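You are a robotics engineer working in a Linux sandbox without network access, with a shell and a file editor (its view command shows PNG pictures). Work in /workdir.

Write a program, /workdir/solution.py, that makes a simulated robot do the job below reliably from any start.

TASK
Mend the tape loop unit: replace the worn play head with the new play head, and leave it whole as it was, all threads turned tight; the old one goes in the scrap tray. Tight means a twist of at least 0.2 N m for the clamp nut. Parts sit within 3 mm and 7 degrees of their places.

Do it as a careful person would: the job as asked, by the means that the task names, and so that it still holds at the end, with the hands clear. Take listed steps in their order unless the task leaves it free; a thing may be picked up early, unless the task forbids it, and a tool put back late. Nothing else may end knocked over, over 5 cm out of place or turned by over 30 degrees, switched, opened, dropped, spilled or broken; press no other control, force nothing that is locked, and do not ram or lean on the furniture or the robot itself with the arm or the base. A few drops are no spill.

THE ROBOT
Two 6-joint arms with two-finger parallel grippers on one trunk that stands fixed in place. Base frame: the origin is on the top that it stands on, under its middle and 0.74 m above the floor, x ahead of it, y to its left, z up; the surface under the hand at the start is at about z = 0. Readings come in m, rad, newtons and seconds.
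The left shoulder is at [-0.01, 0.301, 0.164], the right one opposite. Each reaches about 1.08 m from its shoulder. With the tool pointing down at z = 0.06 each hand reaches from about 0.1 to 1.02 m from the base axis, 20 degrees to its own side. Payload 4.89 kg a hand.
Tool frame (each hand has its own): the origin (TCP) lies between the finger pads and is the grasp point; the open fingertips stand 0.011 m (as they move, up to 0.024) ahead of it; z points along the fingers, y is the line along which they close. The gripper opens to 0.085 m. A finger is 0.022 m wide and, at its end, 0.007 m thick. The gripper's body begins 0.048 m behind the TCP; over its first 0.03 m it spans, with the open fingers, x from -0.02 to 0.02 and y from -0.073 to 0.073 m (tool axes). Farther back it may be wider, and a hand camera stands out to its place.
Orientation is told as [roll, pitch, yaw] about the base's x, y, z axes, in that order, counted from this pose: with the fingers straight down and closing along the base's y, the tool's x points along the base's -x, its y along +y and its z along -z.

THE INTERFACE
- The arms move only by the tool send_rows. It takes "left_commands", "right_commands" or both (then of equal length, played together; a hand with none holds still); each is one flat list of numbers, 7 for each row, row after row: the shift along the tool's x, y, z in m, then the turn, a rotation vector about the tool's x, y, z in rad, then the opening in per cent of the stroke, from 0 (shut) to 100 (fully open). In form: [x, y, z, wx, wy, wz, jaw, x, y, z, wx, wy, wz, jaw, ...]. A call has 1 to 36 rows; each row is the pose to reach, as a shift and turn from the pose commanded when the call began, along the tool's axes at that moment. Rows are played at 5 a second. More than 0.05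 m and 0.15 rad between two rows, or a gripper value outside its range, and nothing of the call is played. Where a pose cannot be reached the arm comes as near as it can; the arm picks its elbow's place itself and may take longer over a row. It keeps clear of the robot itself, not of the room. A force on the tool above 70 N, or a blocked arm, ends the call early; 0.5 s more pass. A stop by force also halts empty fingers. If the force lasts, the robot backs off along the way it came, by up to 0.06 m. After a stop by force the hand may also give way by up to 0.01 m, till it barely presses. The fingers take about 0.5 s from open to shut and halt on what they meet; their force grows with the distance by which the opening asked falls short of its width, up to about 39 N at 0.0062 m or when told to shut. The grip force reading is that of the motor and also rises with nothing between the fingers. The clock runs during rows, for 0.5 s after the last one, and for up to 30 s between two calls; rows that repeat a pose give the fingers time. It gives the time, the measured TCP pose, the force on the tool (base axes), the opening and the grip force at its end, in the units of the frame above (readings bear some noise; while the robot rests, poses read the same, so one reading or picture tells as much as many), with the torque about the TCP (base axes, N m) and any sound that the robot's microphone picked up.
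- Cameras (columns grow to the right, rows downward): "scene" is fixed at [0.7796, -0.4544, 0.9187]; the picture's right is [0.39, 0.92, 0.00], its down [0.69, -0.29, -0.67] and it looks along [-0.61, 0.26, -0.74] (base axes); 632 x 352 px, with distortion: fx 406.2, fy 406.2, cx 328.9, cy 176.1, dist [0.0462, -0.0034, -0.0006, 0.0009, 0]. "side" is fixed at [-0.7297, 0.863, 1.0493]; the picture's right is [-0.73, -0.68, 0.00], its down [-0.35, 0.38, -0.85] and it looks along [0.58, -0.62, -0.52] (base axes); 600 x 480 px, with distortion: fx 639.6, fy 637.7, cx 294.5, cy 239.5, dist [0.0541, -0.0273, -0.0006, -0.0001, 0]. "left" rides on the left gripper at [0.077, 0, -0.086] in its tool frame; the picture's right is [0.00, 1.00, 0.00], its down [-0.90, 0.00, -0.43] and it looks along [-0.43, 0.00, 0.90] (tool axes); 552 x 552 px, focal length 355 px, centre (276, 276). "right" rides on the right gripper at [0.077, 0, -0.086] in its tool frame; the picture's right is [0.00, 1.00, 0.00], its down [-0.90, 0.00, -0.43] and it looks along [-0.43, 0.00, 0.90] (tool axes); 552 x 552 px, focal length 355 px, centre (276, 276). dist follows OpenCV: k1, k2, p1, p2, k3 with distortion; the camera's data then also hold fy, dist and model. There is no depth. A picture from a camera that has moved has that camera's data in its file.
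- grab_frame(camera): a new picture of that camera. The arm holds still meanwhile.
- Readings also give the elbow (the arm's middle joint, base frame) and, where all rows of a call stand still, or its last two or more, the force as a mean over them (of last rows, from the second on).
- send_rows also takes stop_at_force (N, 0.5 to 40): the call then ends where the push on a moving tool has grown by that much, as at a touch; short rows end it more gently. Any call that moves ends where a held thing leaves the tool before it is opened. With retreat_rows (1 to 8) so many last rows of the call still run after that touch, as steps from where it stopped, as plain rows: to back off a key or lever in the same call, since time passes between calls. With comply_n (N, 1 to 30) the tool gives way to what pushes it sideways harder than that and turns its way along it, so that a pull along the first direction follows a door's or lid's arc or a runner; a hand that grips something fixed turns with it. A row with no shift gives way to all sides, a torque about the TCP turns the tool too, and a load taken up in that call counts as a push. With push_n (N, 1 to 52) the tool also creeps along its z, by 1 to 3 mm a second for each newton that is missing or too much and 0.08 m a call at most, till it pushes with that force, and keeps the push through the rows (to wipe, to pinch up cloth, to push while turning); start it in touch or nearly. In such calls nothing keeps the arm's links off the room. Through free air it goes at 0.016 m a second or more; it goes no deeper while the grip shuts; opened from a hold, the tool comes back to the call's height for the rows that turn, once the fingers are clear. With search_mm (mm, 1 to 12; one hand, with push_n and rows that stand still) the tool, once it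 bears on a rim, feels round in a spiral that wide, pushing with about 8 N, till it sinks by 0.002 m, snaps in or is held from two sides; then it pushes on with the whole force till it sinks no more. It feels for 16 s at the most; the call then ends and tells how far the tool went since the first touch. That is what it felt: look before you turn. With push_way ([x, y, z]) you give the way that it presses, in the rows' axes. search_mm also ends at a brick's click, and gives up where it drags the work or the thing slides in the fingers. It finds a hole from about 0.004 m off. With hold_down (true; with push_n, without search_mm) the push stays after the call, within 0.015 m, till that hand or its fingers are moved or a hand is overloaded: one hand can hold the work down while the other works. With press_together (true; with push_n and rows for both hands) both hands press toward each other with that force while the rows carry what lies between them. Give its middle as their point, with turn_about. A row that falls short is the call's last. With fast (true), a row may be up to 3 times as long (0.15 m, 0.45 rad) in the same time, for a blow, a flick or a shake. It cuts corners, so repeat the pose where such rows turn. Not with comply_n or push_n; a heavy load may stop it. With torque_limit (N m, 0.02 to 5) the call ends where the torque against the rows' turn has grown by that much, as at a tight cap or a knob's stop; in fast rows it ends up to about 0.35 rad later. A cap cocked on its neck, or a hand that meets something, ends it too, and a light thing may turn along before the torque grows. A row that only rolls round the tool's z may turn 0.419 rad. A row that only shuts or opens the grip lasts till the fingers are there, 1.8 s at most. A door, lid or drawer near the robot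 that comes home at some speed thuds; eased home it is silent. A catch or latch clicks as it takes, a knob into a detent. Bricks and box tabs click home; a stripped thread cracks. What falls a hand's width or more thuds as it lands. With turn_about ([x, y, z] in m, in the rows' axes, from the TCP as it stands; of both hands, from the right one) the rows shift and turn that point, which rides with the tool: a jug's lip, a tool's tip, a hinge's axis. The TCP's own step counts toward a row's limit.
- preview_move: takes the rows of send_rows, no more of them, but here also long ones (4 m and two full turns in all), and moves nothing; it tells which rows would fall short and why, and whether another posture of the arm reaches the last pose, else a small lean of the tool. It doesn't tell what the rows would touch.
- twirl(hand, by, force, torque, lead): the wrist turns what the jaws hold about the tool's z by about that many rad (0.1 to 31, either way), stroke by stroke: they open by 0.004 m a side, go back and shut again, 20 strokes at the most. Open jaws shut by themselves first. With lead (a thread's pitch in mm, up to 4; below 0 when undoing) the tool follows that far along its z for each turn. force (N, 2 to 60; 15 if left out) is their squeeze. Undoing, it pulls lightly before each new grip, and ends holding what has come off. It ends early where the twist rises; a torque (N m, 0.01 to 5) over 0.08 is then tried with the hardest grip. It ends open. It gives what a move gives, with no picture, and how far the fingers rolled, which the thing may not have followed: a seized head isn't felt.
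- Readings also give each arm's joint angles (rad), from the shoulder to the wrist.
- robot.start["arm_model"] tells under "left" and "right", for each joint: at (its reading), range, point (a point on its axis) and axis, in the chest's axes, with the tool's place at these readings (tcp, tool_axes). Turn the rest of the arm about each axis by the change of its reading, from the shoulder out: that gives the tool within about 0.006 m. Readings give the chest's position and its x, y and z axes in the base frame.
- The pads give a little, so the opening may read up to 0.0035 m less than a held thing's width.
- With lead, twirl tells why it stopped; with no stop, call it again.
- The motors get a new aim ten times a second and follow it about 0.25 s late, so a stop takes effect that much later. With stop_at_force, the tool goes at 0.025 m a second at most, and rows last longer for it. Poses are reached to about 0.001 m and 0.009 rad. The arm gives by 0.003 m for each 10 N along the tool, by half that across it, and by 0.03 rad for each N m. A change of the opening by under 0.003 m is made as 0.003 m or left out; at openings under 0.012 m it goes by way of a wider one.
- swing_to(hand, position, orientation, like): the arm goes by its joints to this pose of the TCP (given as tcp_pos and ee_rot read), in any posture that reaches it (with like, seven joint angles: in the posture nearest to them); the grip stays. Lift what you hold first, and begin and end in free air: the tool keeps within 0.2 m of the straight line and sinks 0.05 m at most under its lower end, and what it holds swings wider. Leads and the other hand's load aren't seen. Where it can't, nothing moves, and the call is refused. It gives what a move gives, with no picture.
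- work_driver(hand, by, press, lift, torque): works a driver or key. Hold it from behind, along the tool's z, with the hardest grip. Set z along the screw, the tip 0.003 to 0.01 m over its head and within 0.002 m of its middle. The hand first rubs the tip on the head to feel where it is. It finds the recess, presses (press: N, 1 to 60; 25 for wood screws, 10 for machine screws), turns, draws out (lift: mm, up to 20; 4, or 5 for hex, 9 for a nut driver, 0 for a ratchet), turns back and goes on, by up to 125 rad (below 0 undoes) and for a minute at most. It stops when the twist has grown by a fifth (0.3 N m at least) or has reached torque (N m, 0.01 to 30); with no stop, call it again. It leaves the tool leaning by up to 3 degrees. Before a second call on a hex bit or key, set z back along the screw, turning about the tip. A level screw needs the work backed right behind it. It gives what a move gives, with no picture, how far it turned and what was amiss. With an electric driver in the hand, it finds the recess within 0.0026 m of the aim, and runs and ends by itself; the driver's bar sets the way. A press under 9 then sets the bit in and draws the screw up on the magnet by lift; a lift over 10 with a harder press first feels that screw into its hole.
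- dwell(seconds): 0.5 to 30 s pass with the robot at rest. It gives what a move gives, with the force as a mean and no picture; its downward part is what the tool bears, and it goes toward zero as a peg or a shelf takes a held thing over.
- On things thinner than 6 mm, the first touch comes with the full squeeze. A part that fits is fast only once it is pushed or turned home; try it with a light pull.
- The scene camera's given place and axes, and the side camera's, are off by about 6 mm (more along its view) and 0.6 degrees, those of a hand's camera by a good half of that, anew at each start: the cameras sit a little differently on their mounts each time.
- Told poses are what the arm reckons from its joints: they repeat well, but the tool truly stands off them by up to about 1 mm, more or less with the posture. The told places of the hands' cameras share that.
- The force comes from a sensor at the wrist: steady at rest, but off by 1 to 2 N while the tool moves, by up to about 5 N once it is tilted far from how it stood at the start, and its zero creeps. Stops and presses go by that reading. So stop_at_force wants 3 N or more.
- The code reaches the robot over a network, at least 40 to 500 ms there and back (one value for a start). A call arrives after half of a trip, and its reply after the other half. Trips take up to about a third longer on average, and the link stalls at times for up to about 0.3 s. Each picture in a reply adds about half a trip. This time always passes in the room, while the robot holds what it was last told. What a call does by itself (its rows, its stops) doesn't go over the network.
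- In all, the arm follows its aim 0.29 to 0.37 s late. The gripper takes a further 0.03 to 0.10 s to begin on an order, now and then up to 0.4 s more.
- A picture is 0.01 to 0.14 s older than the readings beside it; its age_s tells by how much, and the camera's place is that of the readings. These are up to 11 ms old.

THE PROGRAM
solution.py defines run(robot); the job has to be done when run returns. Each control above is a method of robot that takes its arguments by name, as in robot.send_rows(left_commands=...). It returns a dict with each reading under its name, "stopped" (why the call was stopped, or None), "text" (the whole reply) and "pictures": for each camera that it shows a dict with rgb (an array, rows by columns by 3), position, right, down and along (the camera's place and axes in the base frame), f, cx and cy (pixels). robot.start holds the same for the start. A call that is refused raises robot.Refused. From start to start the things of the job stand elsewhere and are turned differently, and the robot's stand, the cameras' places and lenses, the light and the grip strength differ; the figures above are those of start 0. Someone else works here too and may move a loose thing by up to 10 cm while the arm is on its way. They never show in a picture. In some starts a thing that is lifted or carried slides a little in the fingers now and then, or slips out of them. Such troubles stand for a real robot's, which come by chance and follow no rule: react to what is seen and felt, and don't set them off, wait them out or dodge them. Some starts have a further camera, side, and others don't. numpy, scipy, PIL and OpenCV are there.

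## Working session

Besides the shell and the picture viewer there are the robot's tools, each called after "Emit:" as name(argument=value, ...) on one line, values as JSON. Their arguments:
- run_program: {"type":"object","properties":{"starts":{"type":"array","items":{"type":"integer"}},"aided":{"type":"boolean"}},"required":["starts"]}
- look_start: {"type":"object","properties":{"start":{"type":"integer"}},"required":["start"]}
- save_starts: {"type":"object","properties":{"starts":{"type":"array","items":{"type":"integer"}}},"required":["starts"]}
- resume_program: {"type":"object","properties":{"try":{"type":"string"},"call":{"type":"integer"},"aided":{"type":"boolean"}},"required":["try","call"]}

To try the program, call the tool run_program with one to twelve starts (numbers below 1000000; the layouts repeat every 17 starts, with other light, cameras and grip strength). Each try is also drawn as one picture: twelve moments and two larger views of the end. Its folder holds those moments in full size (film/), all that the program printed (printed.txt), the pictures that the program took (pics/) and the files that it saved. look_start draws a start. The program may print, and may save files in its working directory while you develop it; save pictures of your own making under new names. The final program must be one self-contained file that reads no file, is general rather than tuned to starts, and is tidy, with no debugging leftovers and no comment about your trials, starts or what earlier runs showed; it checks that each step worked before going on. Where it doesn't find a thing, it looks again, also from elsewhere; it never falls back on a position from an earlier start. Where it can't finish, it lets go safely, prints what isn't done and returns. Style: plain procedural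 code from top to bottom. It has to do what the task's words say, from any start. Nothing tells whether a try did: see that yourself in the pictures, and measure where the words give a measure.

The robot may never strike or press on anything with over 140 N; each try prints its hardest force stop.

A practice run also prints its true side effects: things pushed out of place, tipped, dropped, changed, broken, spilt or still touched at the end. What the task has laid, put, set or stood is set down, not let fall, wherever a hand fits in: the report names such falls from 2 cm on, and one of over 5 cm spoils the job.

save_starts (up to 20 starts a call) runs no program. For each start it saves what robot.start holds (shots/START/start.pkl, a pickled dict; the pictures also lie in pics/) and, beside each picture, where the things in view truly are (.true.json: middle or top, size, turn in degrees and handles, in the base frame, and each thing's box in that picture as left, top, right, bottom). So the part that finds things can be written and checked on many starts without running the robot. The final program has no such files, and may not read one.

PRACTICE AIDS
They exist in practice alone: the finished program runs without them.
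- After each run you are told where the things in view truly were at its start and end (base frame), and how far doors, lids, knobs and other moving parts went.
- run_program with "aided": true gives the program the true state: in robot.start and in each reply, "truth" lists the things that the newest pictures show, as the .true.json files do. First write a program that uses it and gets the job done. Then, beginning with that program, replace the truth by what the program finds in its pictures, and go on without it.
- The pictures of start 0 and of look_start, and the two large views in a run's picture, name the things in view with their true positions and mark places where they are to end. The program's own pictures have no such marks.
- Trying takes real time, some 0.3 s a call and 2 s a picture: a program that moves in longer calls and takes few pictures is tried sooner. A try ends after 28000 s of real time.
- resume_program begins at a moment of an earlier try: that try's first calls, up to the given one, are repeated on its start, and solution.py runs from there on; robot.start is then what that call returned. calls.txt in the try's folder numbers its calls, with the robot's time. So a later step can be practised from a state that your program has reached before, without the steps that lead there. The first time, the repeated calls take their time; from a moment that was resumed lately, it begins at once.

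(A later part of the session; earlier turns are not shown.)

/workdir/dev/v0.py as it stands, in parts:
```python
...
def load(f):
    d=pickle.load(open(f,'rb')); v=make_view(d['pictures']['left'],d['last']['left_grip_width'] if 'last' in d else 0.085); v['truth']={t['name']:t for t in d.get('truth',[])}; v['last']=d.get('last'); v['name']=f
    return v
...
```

View /workdir/tmp/m.png

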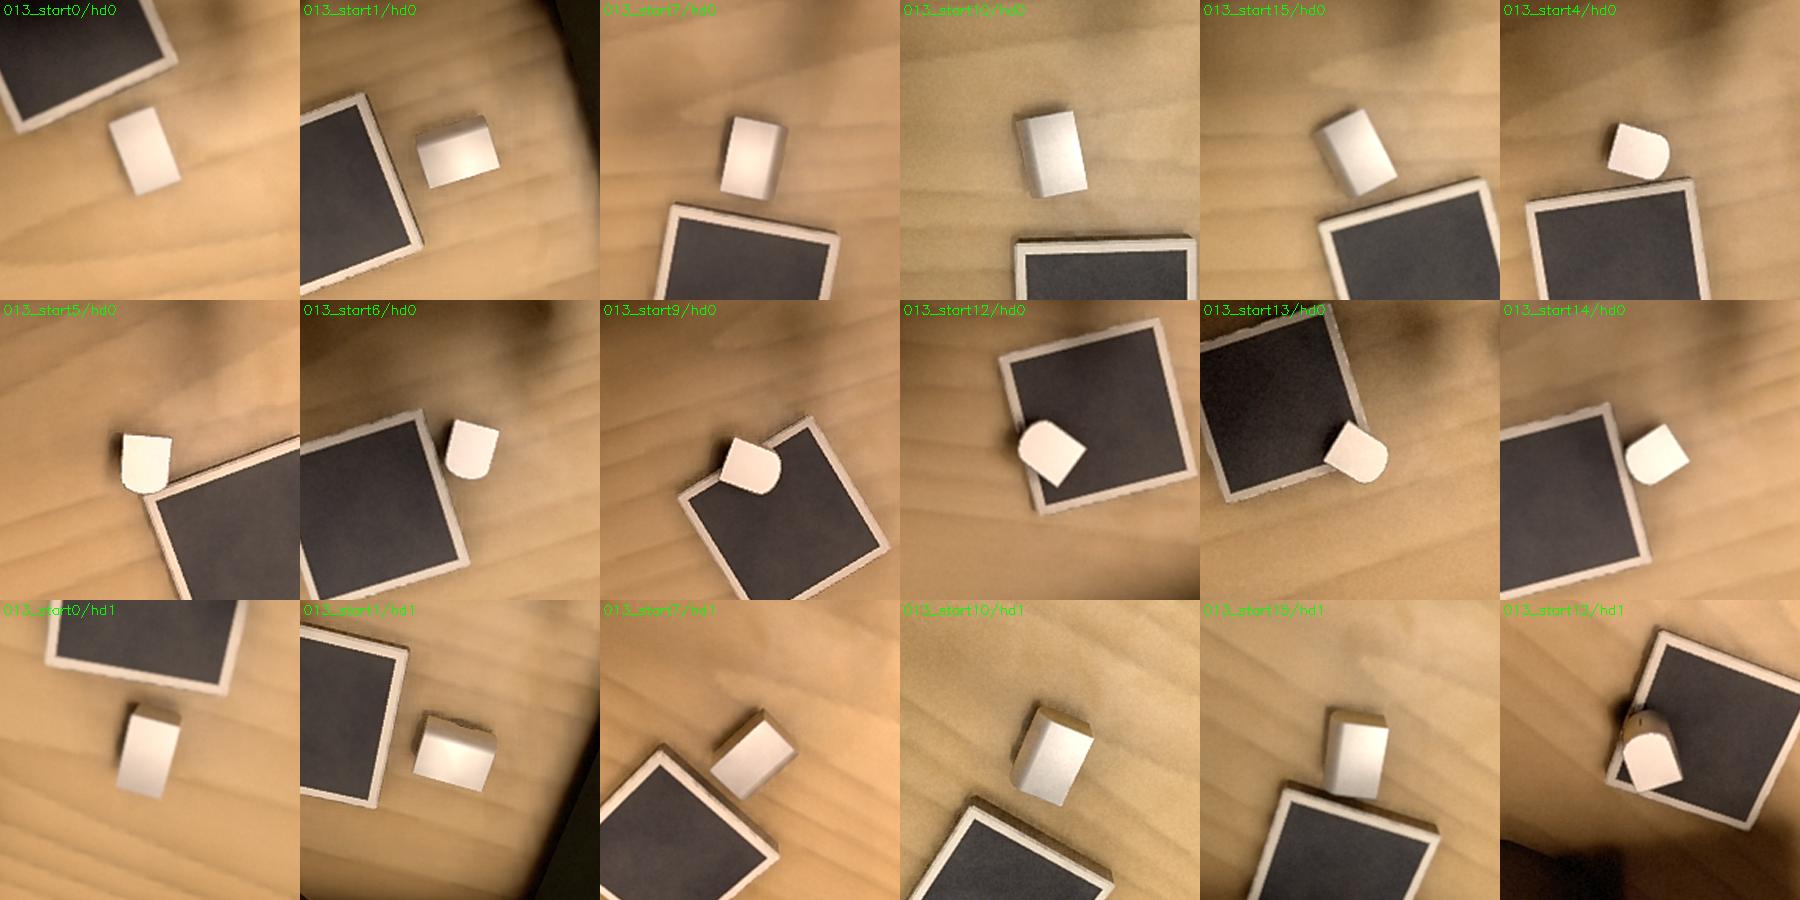

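```bash
cd /workdir; ls; ls dev runs shots; cat dev/base.py
```

```text
dev
pics
runs
shots
solution.py
start0
tmp
dev:
base.py
chroma.py
e1.py
e10.py
e11.py
e12.py
e2.py
e3.py
e4.py
e5.py
e6.py
e7.py
e8.py
e9.py
mont.py
rect.py
t1.py
t2.py
t3.py
v0.py
zoom.py

runs:
002_start0
003_start0
004_start0
005_start0
006_start0
007_start0
008_start11
008_start2
008_start3
008_start8
009_start0
010_start0
011_start0
012_start0
013_start0
013_start1
013_start10
013_start12
013_start13
013_start14
013_start15
013_start4
013_start5
013_start6
013_start7
013_start9

shots:
0
1
10
11
12
13
14
15
16
2
3
4
5
6
7
8
9
import numpy as np, cv2, pickle, time
from scipy.spatial.transform import Rotation as Rot
R0=np.diag([-1.,1,-1])
S={}
class Trouble(Exception): pass
def rpy(r,p,y): return Rot.from_euler('xyz',[r,p,y]).as_matrix()@R0
def att(yaw,lean=0.): return rpy(0,lean,yaw)
def pose(h,r=None):
    r=r or S['last']
    return np.array(r[h+'_tcp_pos'],float), rpy(*r[h+'_ee_rot'])
def init(robot):
    S['robot']=robot; S['last']=robot.start
    S['jaw']={h:(min(100,100*robot.start[h+'_grip_width']/0.085) if robot.start[h+'_grasp_force']<5 else 0) for h in ('left','right')}
    S['cmd']={h:pose(h) for h in ('left','right')}
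STD=('tcp_pos','ee_rot','force','ft_torque','grip_width','grasp_force','joint angles','elbow','mean force')
def show(h,tag,r):
    pe,Re=pose(h,r); pc,Rc=S['cmd'][h]
    extra=[l for l in r['text'].split('\n') if not l.startswith(tuple(a+'_'+b for a in ('left','right') for b in STD)+('time','chest','left joints','right joints'))]
    print(h[0],tag,np.round(pe*1000,1).tolist(),'err',np.round((pe-pc)*1000,1).tolist(),np.round(Rot.from_matrix(Re@Rc.T).as_rotvec()*1000).astype(int).tolist(),'F',r[h+'_force'],'T',r[h+'_ft_torque'],'w',r[h+'_grip_width'],r[h+'_grasp_force'],'t',r['time'],extra or '')
def path(h,poses,step,rstep):
    out=[]; p0,Rc=S['cmd'][h]
    for p,R in poses:
        p=p0 if p is None else np.array(p,float); R=Rc if R is None else R
        w=Rot.from_matrix(Rc.T@R).as_rotvec()
        n=max(1,int(np.ceil(max(np.linalg.norm(p-p0)/step,np.linalg.norm(w)/rstep)-1e-6)))
        out+=[(p0+(p-p0)*i/n,Rc@Rot.from_rotvec(w*i/n).as_matrix()) for i in range(1,n+1)]
        p0,Rc=p,R
    return out
def rows(h,pts):
    p0,Rc=S['cmd'][h]
    return {h+'_commands':[float(x) for p,R in pts for x in (*(Rc.T@(p-p0)),*Rot.from_matrix(Rc.T@R).as_rotvec(),S['jaw'][h])]}
def prev(h,*poses):
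    r=S['robot'].preview_move(**rows(h,path(h,poses,0.3,1.0)))
    return r['text']
def ok(h,*poses): return 'every row' in prev(h,*poses)
def move(h,p=None,R=None,jaw=None,step=0.045,rstep=0.14,hold=0,via=(),check=True,**kw):
    robot=S['robot']
    if jaw is not None: S['jaw'][h]=jaw
    poses=list(via)+[(p,R)]
    pts=path(h,poses,step,rstep); 
    if check and len(pts)>1:
        t=prev(h,*poses)
        if 'every row' not in t: print('PREVIEW',p,t); raise Trouble(t)
    pts+=pts[-1:]*hold
    while pts:
        Rc=S['cmd'][h][1]; m=0
        while m<min(36,len(pts)) and Rot.from_matrix(Rc.T@pts[m][1]).magnitude()<2.9: m+=1
        r=S['last']=robot.send_rows(**rows(h,pts[:m]),**kw)
        S['cmd'][h]=pts[m-1]; pts=pts[m:]
        short=any('out of reach' in k for k in r)
        if r['stopped'] or short: break
    show(h,'mv',r)
    if r['stopped'] or short or 'push_n' in kw or 'comply_n' in kw: S['cmd'][h]=pose(h)
    elif check:
        pm,Rm=pose(h); pc,Rc=S['cmd'][h]
        if np.linalg.norm(r[h+'_force'])<3 and (np.linalg.norm(pm-pc)>0.002 or Rot.from_matrix(Rm@Rc.T).magnitude()>0.015): S['cmd'][h]=pose(h); print('  resync')
    if short: raise Trouble('short')
    return r
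def rel(h,dz=0,d=(0,0,0),**kw): return move(h,S['cmd'][h][0]+np.array(d)+[0,0,dz],**kw)
def roll(h,ang,dz=0,jaw=None,rate=0.41,pre=0,**kw):
    if jaw is not None: S['jaw'][h]=jaw
    n=int(np.ceil(abs(ang)/rate)); rr=[0,0,0,0,0,0,S['jaw'][h]]*pre
    for i in range(1,n+1): rr+=[0,0,dz*i/n,0,0,ang*i/n,S['jaw'][h]]
    r=S['last']=S['robot'].send_rows(**{h+'_commands':[float(x) for x in rr]},**kw)
    p,R=S['cmd'][h]; S['cmd'][h]=(p+R@[0,0,dz],R@Rot.from_rotvec([0,0,ang]).as_matrix())
    show(h,'roll %.2f'%ang,r)
    if r['stopped'] or any('out of reach' in k for k in r): S['cmd'][h]=pose(h)
    return r
def room(h): return S['last'][h+" joints allow a turn about the tool's z of"]
def twirl(h,**kw):
    r=S['last']=S['robot'].twirl(hand=h,**kw); show(h,'twirl %s'%kw,r)
    S['cmd'][h]=pose(h); return r
CAM_P=np.array([0.077,0,-0.086]); CAM_A=np.array([-0.4307,0,0.9025])
def shot(h,name=None):
    r=S['robot'].grab_frame(camera=h)
    S['shot']=r
    pic=r['pictures'][h]
    if name:
        cv2.imwrite(name+'.png',pic['rgb'][:,:,::-1])
        pickle.dump(dict(r,last={k:v for k,v in S['last'].items() if k!='pictures'}),open(name+'.pkl','wb'))
    return pic
def campose(target,dist,R): return np.array(target)-dist*(R@CAM_A)-R@CAM_P
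def look(h,target,dist,R,name=None):
    move(h,campose(target,dist,R),R)
    return shot(h,name)
def truth(name,r=None):
    for t in (r or S['robot'].start)['truth']:
        if t['name']==name: return t
def tr(*names):
    for t in S['shot'].get('truth',[]):
        if any(n in t['name'] for n in names): print('    TRUE',t['name'],t.get('centre'),t.get('size'),t.get('yaw'),t.get('tilt'),t.get('foot_top_z'))
def setdown(h,P,R,name,jaw=60):
    p=S['cmd'][h][0]
    move(h,np.array(P)+[0,0,0.008],R,via=[([P[0],P[1],p[2]],R)])
    r=move(h,np.array(P)+[0,0,-0.006],R,stop_at_force=4,step=0.002)
    shot(h,name+'_down')
    move(h,jaw=jaw,hold=2)
    rel(h,0.05); shot(h,name+'_left')
    move(h,[P[0],P[1],0.2],R)
def park_right():
    p=S['cmd']['right'][0]
    move('right',[0.0,-0.235,0.6],att(1.2),via=[([p[0],p[1],0.5],att(0)),([0.3,-0.25,0.6],att(0.3))])
```

```bash
cd /workdir; cat dev/v0.py; cat dev/t3.py; cat dev/e12.py
```

```text
import numpy as np, cv2, pickle
from scipy.spatial.transform import Rotation
R0=np.diag([-1.,1,-1])
def frame(p=(0,0,0),yaw=0.,pitch=0.,roll=0.):
    T=np.eye(4); T[:3,:3]=Rotation.from_euler('xyz',[roll,pitch,yaw]).as_matrix(); T[:3,3]=p; return T
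def shift(d):
    T=np.eye(4); T[:3,:3]=Rotation.from_rotvec(d[3:]).as_matrix(); T[:3,3]=d[:3]; return T
def apply(T,P): return P@T[:3,:3].T+T[:3,3]
BRIGHT=[[0,3.3,0],[2.0,0,0]]; DARK=[[0,3.3,0],[-2.5,0,0]]; LIGHTER=[[2.,0,0]]*2; DARKER=[[-2.5,0,0]]*2; GREYER=[[0,5.,0]]*2; BLUE=[[0,1.7,0]]*2; RED=[[0,0,-2.]]*2
def ring(corners,z,kind,gap):
    rows=[]; c=np.array(corners,float)
    for a,b in zip(c,np.roll(c,-1,0)):
        L=np.linalg.norm(b-a); n=max(1,round(L/gap)); t=(b-a)/L
        for s in (np.arange(n)+.5)/n: rows.append([*(a+s*(b-a)),z,t[1],-t[0],0,*np.ravel(kind)])
    return np.array(rows)
def box(x0,x1,y0,y1): return [(x0,y0),(x1,y0),(x1,y1),(x0,y1)]
def circle(r,n=20,x=0): return [(x+r*np.cos(a),r*np.sin(a)) for a in np.arange(n)*2*np.pi/n]
S={'mount':np.eye(4),'wood':np.array([0,-.78,-.3])}
def make_view(pic,width):
    rgb=pic['rgb'].astype(np.float32)
    soft=cv2.GaussianBlur(rgb,(0,0),0.8)+4; lg=np.log(soft)
    tone=np.dstack([np.log(soft.mean(2)),lg[...,2]-lg[...,0],lg[...,1]-lg[...,0]])
    T=np.eye(4); T[:3]=np.column_stack([pic['right'],pic['down'],pic['along'],pic['position']])
    T[:3,:3]=Rotation.from_matrix(T[:3,:3]).as_matrix()
    return dict(rgb=rgb,tone=tone,told=T,f=pic['f'],c=np.array([pic['cx'],pic['cy']]),width=width)
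def load(f):
    d=pickle.load(open(f,'rb')); v=make_view(d['pictures']['left'],d['last']['left_grip_width'] if 'last' in d else 0.085); v['truth']={t['name']:t for t in d.get('truth',[])}; v['last']=d.get('last'); v['name']=f
    return v
def project(v,P,mount=None):
    T=v['told']@(S['mount'] if mount is None else mount)
    q=(P-T[:3,3])@T[:3,:3]
    return v['c']-PIX+v['f']*q[...,:2]/np.maximum(q[...,2:],1e-3)
PIX=0.5
def visible(v,uv):
    H,W=v['rgb'].shape[:2]; d=(uv-v['c'])/v['f']
    return (uv[...,0]>4)&(uv[...,0]<W-5)&(uv[...,1]>4)&((d[...,1]<0.06)|((np.abs(d[...,0])<v['width']/0.28-0.03)&(d[...,1]<0.55)))
def sample(img,uv):
    flat=uv.reshape(-1,2).astype(np.float32); n=len(flat); pad=np.zeros((-n%1024,2),np.float32)
    out=cv2.remap(img,np.vstack([flat,pad]).reshape(-1,1024,2),None,cv2.INTER_LINEAR,borderMode=cv2.BORDER_REPLICATE)
    return out.reshape(-1,3)[:n].reshape(*uv.shape[:-1],3)
def trace(v,model,T,reach):
    P=apply(T,model[:,:3]); N=model[:,3:6]@T[:3,:3].T
    uv=project(v,P); n=project(v,P+1e-3*N)-uv; n/=np.linalg.norm(n,axis=1,keepdims=True)+1e-9
    t=n[:,::-1]*[-1,1]
    s=np.arange(-reach-3.5,reach+3.6,.5)
    grid=uv[:,None,None]+s[None,:,None,None]*n[:,None,None]+np.array([-1,0,1])[None,None,:,None]*t[:,None,None]
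    tone=sample(v['tone'],grid).mean(2); rgb=sample(v['rgb'],grid).mean(2)
    e=np.einsum('psc,pkc->psk',tone[:,:-6]-tone[:,6:],model[:,6:].reshape(-1,2,3)).max(2)[:,4:-4]
    mid=s[7:-7]
    k=np.argmax(np.tanh(e)*(1-0.3*(mid/reach)**2),1); rows=np.arange(len(P))
    strength=e[rows,k]; k=k+7
    step=rgb[rows,k-3]-rgb[rows,k+3]
    win=k[:,None]+np.arange(-6,7)
    g=np.maximum(np.einsum('pwc,pc->pw',rgb[rows[:,None],win-1]-rgb[rows[:,None],win+1],step),0)
    g=np.maximum(g-0.3*g.max(1,keepdims=True),1e-9)
    off=np.sum(g*s[win],1)/g.sum(1)
    seen=visible(v,uv)
    return uv+off[:,None]*n,n,np.clip(2*strength-0.5,0,1)*seen,seen,off
def fit(views,model,T0,slack,reaches=(6,3,2,2),mount_slack=np.zeros(6)):
    M0=S['mount']; x=np.zeros(12)
    def poses(x): return T0@shift(x[:6]*slack),M0@shift(x[6:]*mount_slack)
    def misses(x):
        T,M=poses(x); P=apply(T,model[:,:3])
        return np.concatenate([np.sum((project(v,P,M)-f[0])*f[1],1) for v,f in zip(views,found)])
    T=T0
    for reach in reaches:
        found=[trace(v,model,T,reach) for v in views]
        r=misses(x); J=np.column_stack([(misses(x+1e-2*e)-r)/1e-2 for e in np.eye(12)]); r=r-J@x
        weight=np.concatenate([f[2] for f in found])
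        for _ in range(8):
            w=weight/(1+((r+J@x)/(reach/2))**2)**2
            x=-np.linalg.solve(J.T@(J*w[:,None])+np.eye(12),J.T@(w*r))
        T,S['mount']=poses(x)
    found=[trace(v,model,T,2) for v in views]
    good=np.concatenate([f[2]*(np.abs(f[4])<1) for f in found]); seen=np.concatenate([f[3] for f in found])
    return T,good.sum()/max(seen.sum(),0.5*len(model)),found
def draw(v,model,T,found=None,k=2):
    im=cv2.resize((255*(v['rgb'][:,:,::-1]/255)**.7).astype(np.uint8),None,fx=k,fy=k,interpolation=cv2.INTER_CUBIC)
    uv=project(v,apply(T,model[:,:3]))
    for i,p in enumerate(uv):
        col=(0,255,0) if found is None else ((0,255,0) if found[2][i]>.3 and abs(found[4][i])<1 else (0,0,255) if found[3][i] else (255,0,0))
        cv2.circle(im,tuple(int(round(x)) for x in (p+.5)*k-.5),1,col,-1)
    return im[::-1,::-1]
import sys; sys.path.insert(0,'dev')
from v0 import *
np.set_printoptions(precision=2,suppress=True,linewidth=200)
deck=[ring(box(-.1423,.1423,-.040,.0943),.072,LIGHTER,.008),ring(box(-.1,.1,.045,.087),.0726,DARKER,.008),ring(box(-.085,.085,-.006,.006),.1374,GREYER,.006)]
def calib(s):
    S['mount']=np.eye(4)
    if s: vs=[load(f'runs/008_start{s}/{n}.pkl') for n in ('cal0','cal1','cal2','cal3','oa','ob','od')]
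    else: vs=[load(f'runs/007_start0/{n}.pkl') for n in ('hd_a','hd_b','hd_c','hd_d','sh_a','sh_b','sh_c','bar_a','bar_b')]
    t=vs[0]['truth']['tape loop unit']; T0=frame([*t['centre'][:2],0],np.radians(t['yaw']))@frame([0,-.012,0])
    return fit(vs,np.vstack(deck[:3 if s else 2]),T0,np.array([.01,.01,.0005,.001,.001,.05]),(10,8,5,3,2,2),np.array([.003,.003,.005]+[.006]*3))[0]
def crop(v,model,T,f,half,size=450):
    c=apply(T,model[:,:3].mean(0)); uv=project(v,c); d=np.linalg.norm(c-v['told'][:3,3]); s=size/(2*half*v['f']/d)
    M=np.array([[-s,0,size/2+s*uv[0]],[0,-s,size/2+s*uv[1]]])
    im=cv2.warpAffine(v['rgb'][:,:,::-1],M,(size,size),flags=cv2.INTER_CUBIC); im=(255*np.clip(im/np.percentile(im,99.5),0,1)**.7).astype(np.uint8)
    for i,p in enumerate(project(v,apply(T,model[:,:3]))@M[:,:2].T+M[:,2]):
        cv2.circle(im,(int(p[0]),int(p[1])),2,(0,255,0) if f[2][i]>.3 and abs(f[4][i])<1 else (0,0,255) if f[3][i] else (255,0,0),-1)
    return im
ims=[]
def test(fs,name,model,half,dyaw=0,z=0,slack=(.005,.005,.0005,.001,.001,.1),T0=None,reaches=(6,3,2,2)):
    vs=[load(f) for f in fs]; t=vs[0]['truth'][name]
    if T0 is None: T0=frame([*t['centre'][:2],z],np.radians(t['yaw']+dyaw))
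    T,q,found=fit(vs,model,T0,np.array(slack),reaches)
    print(name,'q %.2f'%q,(T[:3,3]-T0[:3,3])*1000,np.degrees(Rotation.from_matrix(T0[:3,:3].T@T[:3,:3]).as_rotvec()))
    for v,f in zip(vs,found):
        print('    ',np.array([np.median(f[4][m]) if (m:=(model[:,3:5]@n>.9)&(f[2]>.3)).any() else np.nan for n in ((0,-1),(1,0),(0,1),(-1,0))]))
        ims.append(crop(v,model,T,f,half))
D=[(.011,-.009),(.011,.009)]+[(-.004-.007*np.sin(a),.009*np.cos(a)) for a in np.linspace(0,np.pi,10)]
head=ring(D,.03,BRIGHT,.0022)
if __name__=='__main__':
    calib(2); test([f'runs/008_start2/hd{i}.pkl' for i in (0,1)],'new play head',head,.02,90,.012)
    test([f'runs/008_start2/hd{i}.pkl' for i in (0,)],'spare head pad',ring(box(-.035,.035,-.035,.035),.012,GREYER,.006),.055)
    test([f'runs/008_start2/od.pkl'],'scrap tray',ring(box(-.055,.055,-.055,.055),.022,RED,.008),.09)
    leaf=ring(box(-.21,.21,0,.306),0,BRIGHT,.015); A=frame([0,-.0965,0],roll=np.radians(60)); leaf[:,:3]=apply(A,leaf[:,:3]); leaf[:,3:6]=leaf[:,3:6]@A[:3,:3].T
    test([f'runs/008_start2/{n}.pkl' for n in ('oa','od','ob')],'echo leaflet',leaf,.3,slack=(.01,.01,.002,.05,.001,.05),reaches=(15,10,5,3,2))
    calib(8); test([f'runs/008_start8/hd{i}.pkl' for i in (0,)],'new play head',head,.02,90)
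    calib(0)
    test(['runs/007_start0/n1_left.pkl'],'clamp nut',np.vstack([ring(circle(.0125),.013,BRIGHT,.004),ring(circle(.0033,10),.013,LIGHTER,.004)*[1,1,1,-1,-1,1,1,1,1,1,1,1]]),.02)
    test(['runs/007_start0/bar_left.pkl'],'clamp bar',ring(box(-.089,.089,-.009,.009),.009,BLUE,.005),.11)
    test(['runs/007_start0/sh_left.pkl'],'head shield',ring(box(-.0485,.0485,-.0145,.0145),.011,DARK,.004),.06)
    test(['runs/007_start0/cover_left.pkl'],'head cover',ring(box(-.085,.085,-.006,.006),.0654,GREYER,.005),.13)
    while len(ims)%4: ims.append(ims[0]*0)
    cv2.imwrite('tmp/m.png',np.vstack([np.hstack(ims[i:i+4]) for i in range(0,len(ims),4)]))
import re
def trylook(h,t,d,R,name,via=()):
    try:
        move(h,campose(t,d,R),R,via=via); shot(h,name)
    except Trouble: print('   skipped',name)
def run(robot):
    init(robot)
    h='left'
    park_right()
    move(h,[0.55,0.35,0.42],att(0,0.3),via=[([*S['cmd'][h][0][:2],0.43],None)]); shot(h,'oc')
    if abs(robot.start['left_tcp_pos'][0]-0.5602)<0.002:
        move(h,[0.45,0.35,0.3],att(0))
        for lean in (0,0.35,0.7,-0.35):
          for az in (-0.9,-0.3):
            for dy in ((0,-1.57,1.57) if lean==0 else (0,-0.9,0.9)):
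                out=[]
                for z in (0.03,0.08,0.13,0.2,0.3):
                    R=att(az+dy,lean); b=np.array([0.06,0.42,z]); e=np.array([np.cos(az),np.sin(az),0])
                    rs=np.arange(0.44,0.09,-0.01)
                    t=robot.preview_move(**rows(h,[(b+r*e,R) for r in rs]))['text']
                    m=re.search(r'rows? (\d+)',t)
                    out.append(None if 'every row' in t else round(rs[int(m.group(1))-1],2) if m else t)
                print('REACH lean',lean,'az',az,'dyaw',dy,out)
        print(t)
    move(h,[0.36,0.33,0.42],att(0,0.2)); shot(h,'ob')
    n=np.array(truth('new play head')['centre'])
    move(h,[0.30,0.0,0.42],att(0,0.15)); shot(h,'oa')
    move(h,[0.27,-0.22,0.36],att(0,0.15)); shot(h,'od')
    C=truth('head cover'); c=np.array(C['centre']); yaw=np.radians(C['yaw']+90)
    u=np.array([np.sin(yaw),-np.cos(yaw),0])
    for i,(y,t,d) in enumerate([(np.pi/2,0.03,0.25),(0,0,0.25),(-np.pi/2,-0.03,0.25),(-np.pi,0,0.25)]):
        trylook(h,c+u*t+[0,0,-0.02],d,att(yaw+y*0.999,0.1),f'cal{i}')
    move(h,c+[0,0,0.14],att(yaw-np.pi/2)); shot(h,'pre')
    a=np.arctan2(n[1]-0.42,n[0]-0.06)
    move(h,[0.30,0.3,0.33],att(a*0.5))
    for i,(y,l,d) in enumerate([(0,0.5,0.22),(0.6,0.8,0.2)]):
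        trylook(h,n,d,att(max(a,-0.3)+y,l),f'hd{i}')
    tr('new')
```

```bash
cd /workdir; python3 - <<'E'
import pickle,numpy as np
for s in range(17):
    d=pickle.load(open(f'shots/{s}/start.pkl','rb'))
    import json,glob
    fs=sorted(glob.glob(f'shots/{s}/**/*scene*.true.json',recursive=True))
    T={}
    for f in glob.glob(f'shots/{s}/**/*.true.json',recursive=True):
        j=json.load(open(f))
        for t in (j if isinstance(j,list) else j.get('things',j)):
            T[t['name']]=t
    if s==0:
        for t in T.values(): print(t)
        print(d.keys())
    print(s,list(d['pictures']),np.round(d['left_tcp_pos'],2),np.round(d['right_tcp_pos'],2))
    for n in ('tape loop unit','new play head','spare head pad','scrap tray','echo leaflet'):
        t=T.get(n)
        if t: print('    ',n,np.round(t['centre'],3),t.get('yaw'),t.get('tilt'))
E
```

```text
{'name': 'tape loop unit', 'centre': [0.196, -0.108, 0.066], 'size': [0.3, 0.18, 0.132], 'yaw': -86.0, 'tilt': 0, 'foot_top_z': [0.0, 0.132]}
{'name': 'new play head', 'centre': [0.16, 0.183, 0.011], 'size': [0.018, 0.022, 0.03], 'yaw': -86.0, 'tilt': 90, 'foot_top_z': [-0.001, 0.023]}
{'name': 'head cover', 'centre': [0.184, -0.109, 0.105], 'size': [0.197, 0.052, 0.065], 'yaw': -86.0, 'tilt': 0, 'foot_top_z': [0.072, 0.137]}
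{'name': 'echo scrap', 'top': [0.24, -0.363, 0.004], 'size': [0.104, 0.104], 'yaw': -89.0}
{'name': 'echo leaflet', 'centre': [0.463, -0.039, 0.133], 'size': [0.42, 0.193, 0.265], 'yaw': -94.0, 'tilt': 0, 'foot_top_z': [0.0, 0.265], 'box': [0, 0, 552, 210]}
{'name': 'red kids t-shirt', 'centre': [0.452, -0.618, 0.044], 'corners': [[0.337, -0.662, 0.014], [0.53, -0.668, 0.008], [0.544, -0.555, 0.013], [0.364, -0.596, 0.01]], 'top_z': 0.138, 'own_corners': [[0.446, -0.558, 0.01], [0.46, -0.619, 0.006], [0.349, -0.661, 0.005], [0.534, -0.571, 0.005]], 'lies_open': 0.16, 'neck': [0.422, -0.663, 0.009]}
{'name': 'merch bin', 'centre': [0.44, -0.613, 0.043], 'size': [0.126, 0.3, 0.085], 'yaw': -90.0, 'tilt': 0, 'foot_top_z': [0.0, 0.085]}
dict_keys(['stopped', 'text', 'time', 'left_tcp_pos', 'left_ee_rot', 'left_force', 'left_ft_torque', 'left_grip_width', 'left_grasp_force', 'left_joint angles', 'left_elbow', 'right_tcp_pos', 'right_ee_rot', 'right_force', 'right_ft_torque', 'right_grip_width', 'right_grasp_force', 'right_joint angles', 'right_elbow', 'chest position', 'chest axes', 'pictures', 'arm_model'])
0 ['scene', 'right', 'left', 'side'] [ 0.56 -0.03  0.34] [ 0.46 -0.6   0.35]
     tape loop unit [ 0.196 -0.108  0.066] -86.0 0
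     new play head [0.16  0.183 0.011] -86.0 90
     echo leaflet [ 0.463 -0.039  0.133] -94.0 0
1 ['scene', 'right', 'left', 'side'] [0.44 0.48 0.41] [ 0.56 -0.03  0.34]
     tape loop unit [0.216 0.124 0.066] -90.0 0
     new play head [0.219 0.33  0.009] 7.0 90
     echo leaflet [0.469 0.101 0.133] -80.0 0
2 ['scene', 'right', 'left', 'side'] [0.47 0.54 0.42] [ 0.47 -0.06  0.42]
     tape loop unit [0.177 0.099 0.066] -92.0 0
     new play head [0.196 0.325 0.027] -113.0 0
     echo leaflet [ 0.44  -0.031  0.133] -77.0 0
3 ['scene', 'right', 'left', 'side'] [0.49 0.28 0.42] [ 0.46 -0.13  0.41]
     tape loop unit [0.157 0.052 0.066] -88.0 0
     new play head [0.236 0.359 0.009] 158.0 90
     echo leaflet [ 0.466 -0.059  0.133] -84.0 0
4 ['scene', 'right', 'left', 'side'] [0.43 0.54 0.32] [ 0.56 -0.01  0.34]
     tape loop unit [0.218 0.125 0.066] -86.0 0
     new play head [0.273 0.374 0.015] -28.0 0
     spare head pad [0.225 0.393 0.006] -93.0 0
     echo leaflet [0.492 0.104 0.133] -96.0 0
5 ['scene', 'right', 'left', 'side'] [0.5  0.25 0.39] [ 0.6  -0.29  0.31]
     tape loop unit [0.215 0.029 0.066] -108.0 0
     new play head [0.279 0.333 0.015] -112.0 0
     echo leaflet [ 0.495 -0.013  0.133] -98.0 0
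6 ['scene', 'right', 'left', 'side'] [0.48 0.3  0.42] [ 0.55 -0.1   0.34]
     tape loop unit [0.227 0.074 0.066] -100.0 0
     new play head [0.248 0.341 0.015] -122.0 0
     echo leaflet [0.518 0.11  0.133] -80.0 0
7 ['scene', 'right', 'left', 'side'] [0.44 0.34 0.42] [ 0.56 -0.    0.35]
     tape loop unit [0.172 0.089 0.066] -83.0 0
     new play head [0.273 0.403 0.009] 65.0 90
     echo leaflet [0.464 0.057 0.133] -80.0 0
8 ['scene', 'right', 'left', 'side'] [0.49 0.35 0.32] [ 0.56 -0.02  0.35]
     tape loop unit [0.164 0.074 0.066] -92.0 0
     new play head [0.212 0.44  0.015] -89.0 0
     spare head pad [0.23  0.39  0.006] -90.0 0
     echo leaflet [0.469 0.064 0.133] -74.0 0
9 ['scene', 'right', 'left', 'side'] [0.54 0.14 0.32] [ 0.59 -0.4   0.39]
     tape loop unit [0.216 0.002 0.066] -82.0 0
     new play head [0.237 0.281 0.027] -38.0 0
     echo leaflet [ 0.483 -0.115  0.133] -82.0 0
10 ['scene', 'right', 'left', 'side'] [0.49 0.34 0.31] [ 0.47 -0.09  0.4 ]
     tape loop unit [0.206 0.087 0.066] -107.0 0
     new play head [0.287 0.427 0.009] 105.0 90
     spare head pad [0.22  0.403 0.006] -86.0 0
     echo leaflet [0.506 0.054 0.133] -92.0 0
11 ['scene', 'right', 'left', 'side'] [0.52 0.21 0.35] [ 0.53 -0.18  0.33]
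     tape loop unit [0.198 0.034 0.066] -89.0 0
     new play head [0.29  0.335 0.011] 82.0 90
     scrap tray [ 0.243 -0.311  0.011] -115.0 0
     echo leaflet [ 0.493 -0.051  0.133] -107.0 0
12 ['scene', 'right', 'left', 'side'] [0.48 0.41 0.4 ] [ 0.47 -0.03  0.4 ]
     tape loop unit [0.225 0.099 0.066] -94.0 0
     new play head [0.216 0.437 0.027] 150.0 0
     echo leaflet [0.517 0.029 0.133] -98.0 0
13 ['scene', 'right', 'left', 'side'] [0.6  0.46 0.33] [ 0.47 -0.06  0.42]
     tape loop unit [0.161 0.075 0.066] -85.0 0
     new play head [0.2   0.312 0.027] -49.0 0
     echo leaflet [0.464 0.12  0.133] -99.0 0
14 ['scene', 'right', 'left', 'side'] [0.62 0.47 0.34] [ 0.56 -0.02  0.34]
     tape loop unit [0.184 0.076 0.066] -103.0 0
     new play head [0.244 0.344 0.015] -164.0 0
     echo leaflet [0.495 0.074 0.133] -96.0 0
15 ['scene', 'right', 'left', 'side'] [0.46 0.5  0.31] [0.39 0.   0.37]
     tape loop unit [0.225 0.116 0.066] -79.0 0
     new play head [0.261 0.415 0.009] 97.0 90
     echo leaflet [0.506 0.101 0.133] -90.0 0
16 ['scene', 'right', 'left', 'side'] [0.52 0.21 0.39] [ 0.51 -0.23  0.39]
     tape loop unit [0.214 0.049 0.066] -90.0 0
     new play head [0.283 0.32  0.009] 80.0 90
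     echo leaflet [0.488 0.035 0.133] -107.0 0
```

```bash
cd /workdir; cat dev/mont.py; python3 dev/mont.py tmp/m.png 4 400 180 runs/013_start{0,5,10}/{oc,ob,oa,od}.png; cat dev/e10.py dev/e11.py | head -150
```

```text
import sys
from PIL import Image
# usage: mont.py out cols size rot files...
out,cols,size,rot=sys.argv[1],int(sys.argv[2]),int(sys.argv[3]),int(sys.argv[4]); fs=sys.argv[5:]
rows=(len(fs)+cols-1)//cols
W=Image.new('RGB',(cols*size,rows*size))
for i,f in enumerate(fs):
    crop=None
    if ':' in f: f,c=f.split(':'); crop=tuple(int(x) for x in c.split(','))
    im=Image.open(f).convert('RGB')
    if crop: im=im.crop(crop)
    im=im.rotate(rot); s=size/max(im.size)
    W.paste(im.resize((int(im.size[0]*s),int(im.size[1]*s)),Image.LANCZOS),((i%cols)*size,(i//cols)*size))
W.save(out)
def carry(h,*a,**k):
    r=move(h,*a,**k)
    if r['stopped']: raise Trouble(r['stopped'])
def run(robot):
    init(robot); h='left'
    Ru=att(-1.49); Rz=att(0)
    move(h,jaw=45,hold=1); rel(h,0.06)
    n=np.array([0.3595,0.2204,0.0263]); s=np.array([0.1745,-0.033,0])
    move(h,n+[0,0,0.03],Rz,via=[([n[0],n[1],0.19],Rz)]); move(h,n,step=0.015); move(h,jaw=0); shot(h,'n_held')
    carry(h,s+[0,0,0.165],Ru,via=[([n[0],n[1],0.05],Rz),([0.25,0.1,0.17],Ru)]); shot(h,'n_above')
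    move(h,s+[0,0,0.145],stop_at_force=4,step=0.002); shot(h,'n_down'); tr('nut')
    if pose(h)[0][2]>0.155:
        move(h,hold=3,push_n=5,search_mm=4,check=False); tr('nut')
    total=0
    for i in range(9):
        a,b=room(h)
        if i: roll(h,b+0.1,jaw=42,pre=1); move(h,jaw=0)
        a,b=room(h); ang=min(a-0.1,5.2)
        if total+ang>5.6*6.283: break
        r=roll(h,ang,dz=ang/6.283*0.001,torque_limit=0.15); total+=ang
        print('turns',total/6.283)
        if i<2:
            p=S['cmd'][h][0]; rel(h,0.002,hold=1,check=False); move(h,p,check=False)
        if r['stopped']: break
    shot(h,'n_pre'); tr('nut')
    for i in range(12):
        if room(h)[0]<0.5: roll(h,room(h)[1]+0.1,jaw=42,pre=1); move(h,jaw=0)
        r=roll(h,min(2,room(h)[0]-0.1),dz=0.0003,rate=0.1,torque_limit=0.1)
        if r['stopped']: print(r['text']); break
    for i in range(14):
        if room(h)[0]<0.2: roll(h,room(h)[1]+0.1,jaw=42,pre=1); move(h,jaw=0)
        roll(h,0.05 if i<8 else 0.2,pre=0)
    shot(h,'n_tight'); tr('nut')
def carry(h,*a,**k):
    r=move(h,*a,**k)
    if r['stopped']: raise Trouble(r['stopped'])
def wiggle(h,R,amp=(0.0015,0.003)):
    p0=S['cmd'][h][0].copy()
    for name,d in (('x',R@[1,0,0]),('y',R@[0,1,0])):
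        for s in (amp[0],amp[1],-amp[0],-amp[1],0):
            print(name,s,end=' '); move(h,p0+d*s,check=False,hold=2)
def run(robot):
    init(robot); h='left'
    yaw=np.radians(4); R=att(yaw); Ru=att(yaw-np.pi/2); Rz=att(0)
    c=np.array([0.1862,-0.145,0])
    move(h,c+[0,0,0.116],R,check=False,step=0.004,stop_at_force=5)
    move(h,jaw=34,hold=1); rel(h,0.06)
    move(h,[0.53,0.2395,0.08],Rz,jaw=55,via=[([0.25,0,0.2],Rz),([0.53,0.24,0.2],Rz)])
    move(h,[0.53,0.2395,0.026],step=0.015); move(h,jaw=0)
    c=np.array([0.1836,-0.1092,0])
    try:
        carry(h,[0.53,0.2395,0.045],step=0.005); shot(h,'s_lift'); tr('shield')
        carry(h,[0.48,0.24,0.06],step=0.02); tr('shield')
        carry(h,[0.3,0.18,0.06],step=0.02); shot(h,'s_1'); tr('shield')
        carry(h,c+[0,0,0.17],Ru,via=[([0.26,0.12,0.17],Ru)],step=0.02); shot(h,'s_above'); tr('shield')
        move(h,c+[0,0,0.14])
        move(h,c+[0,0,0.117],stop_at_force=4,step=0.003)
        wiggle(h,Ru)
        move(h,c+[0.0025,0.0025,0.136],via=[(c+[0,0,0.136],None)],check=False)
        print('SEARCH shield')
        r=move(h,hold=3,push_n=6,search_mm=4,check=False)
    except Trouble as e: print(e)
    move(h,jaw=55,hold=1); rel(h,0.06); shot(h,'s_in'); tr('shield','head')
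    move(h,[0.47,0.33,0.11],Rz,jaw=100,via=[([*S['cmd'][h][0][:2],0.2],None),([0.3,0.2,0.2],Rz),([0.47,0.33,0.2],Rz)])
    move(h,[0.47,0.3302,0.0555],step=0.015); move(h,jaw=0); shot(h,'c_held')
    carry(h,[0.47,0.33,0.08],step=0.01)
    carry(h,c+[0,0,0.2],Ru,via=[([0.47,0.33,0.2],Rz),([0.28,0.2,0.2],Ru)],step=0.03); shot(h,'c_above'); tr('cover','unit')
    move(h,c+[0,0,0.165],step=0.01,stop_at_force=4)
    wiggle(h,Ru,(0.003,0.006))
    move(h,c+[0,0,0.12],stop_at_force=4,step=0.003)
    for i in range(10):
        r=rel(h,-0.001,check=False)
        if 'heard' in r['text'] or r[h+'_force'][2]>30: break
    shot(h,'c_on'); tr('cover')
    p=S['cmd'][h][0]
    for i in range(3): r=rel(h,-0.001,check=False)
    shot(h,'c_on2'); tr('cover')
```

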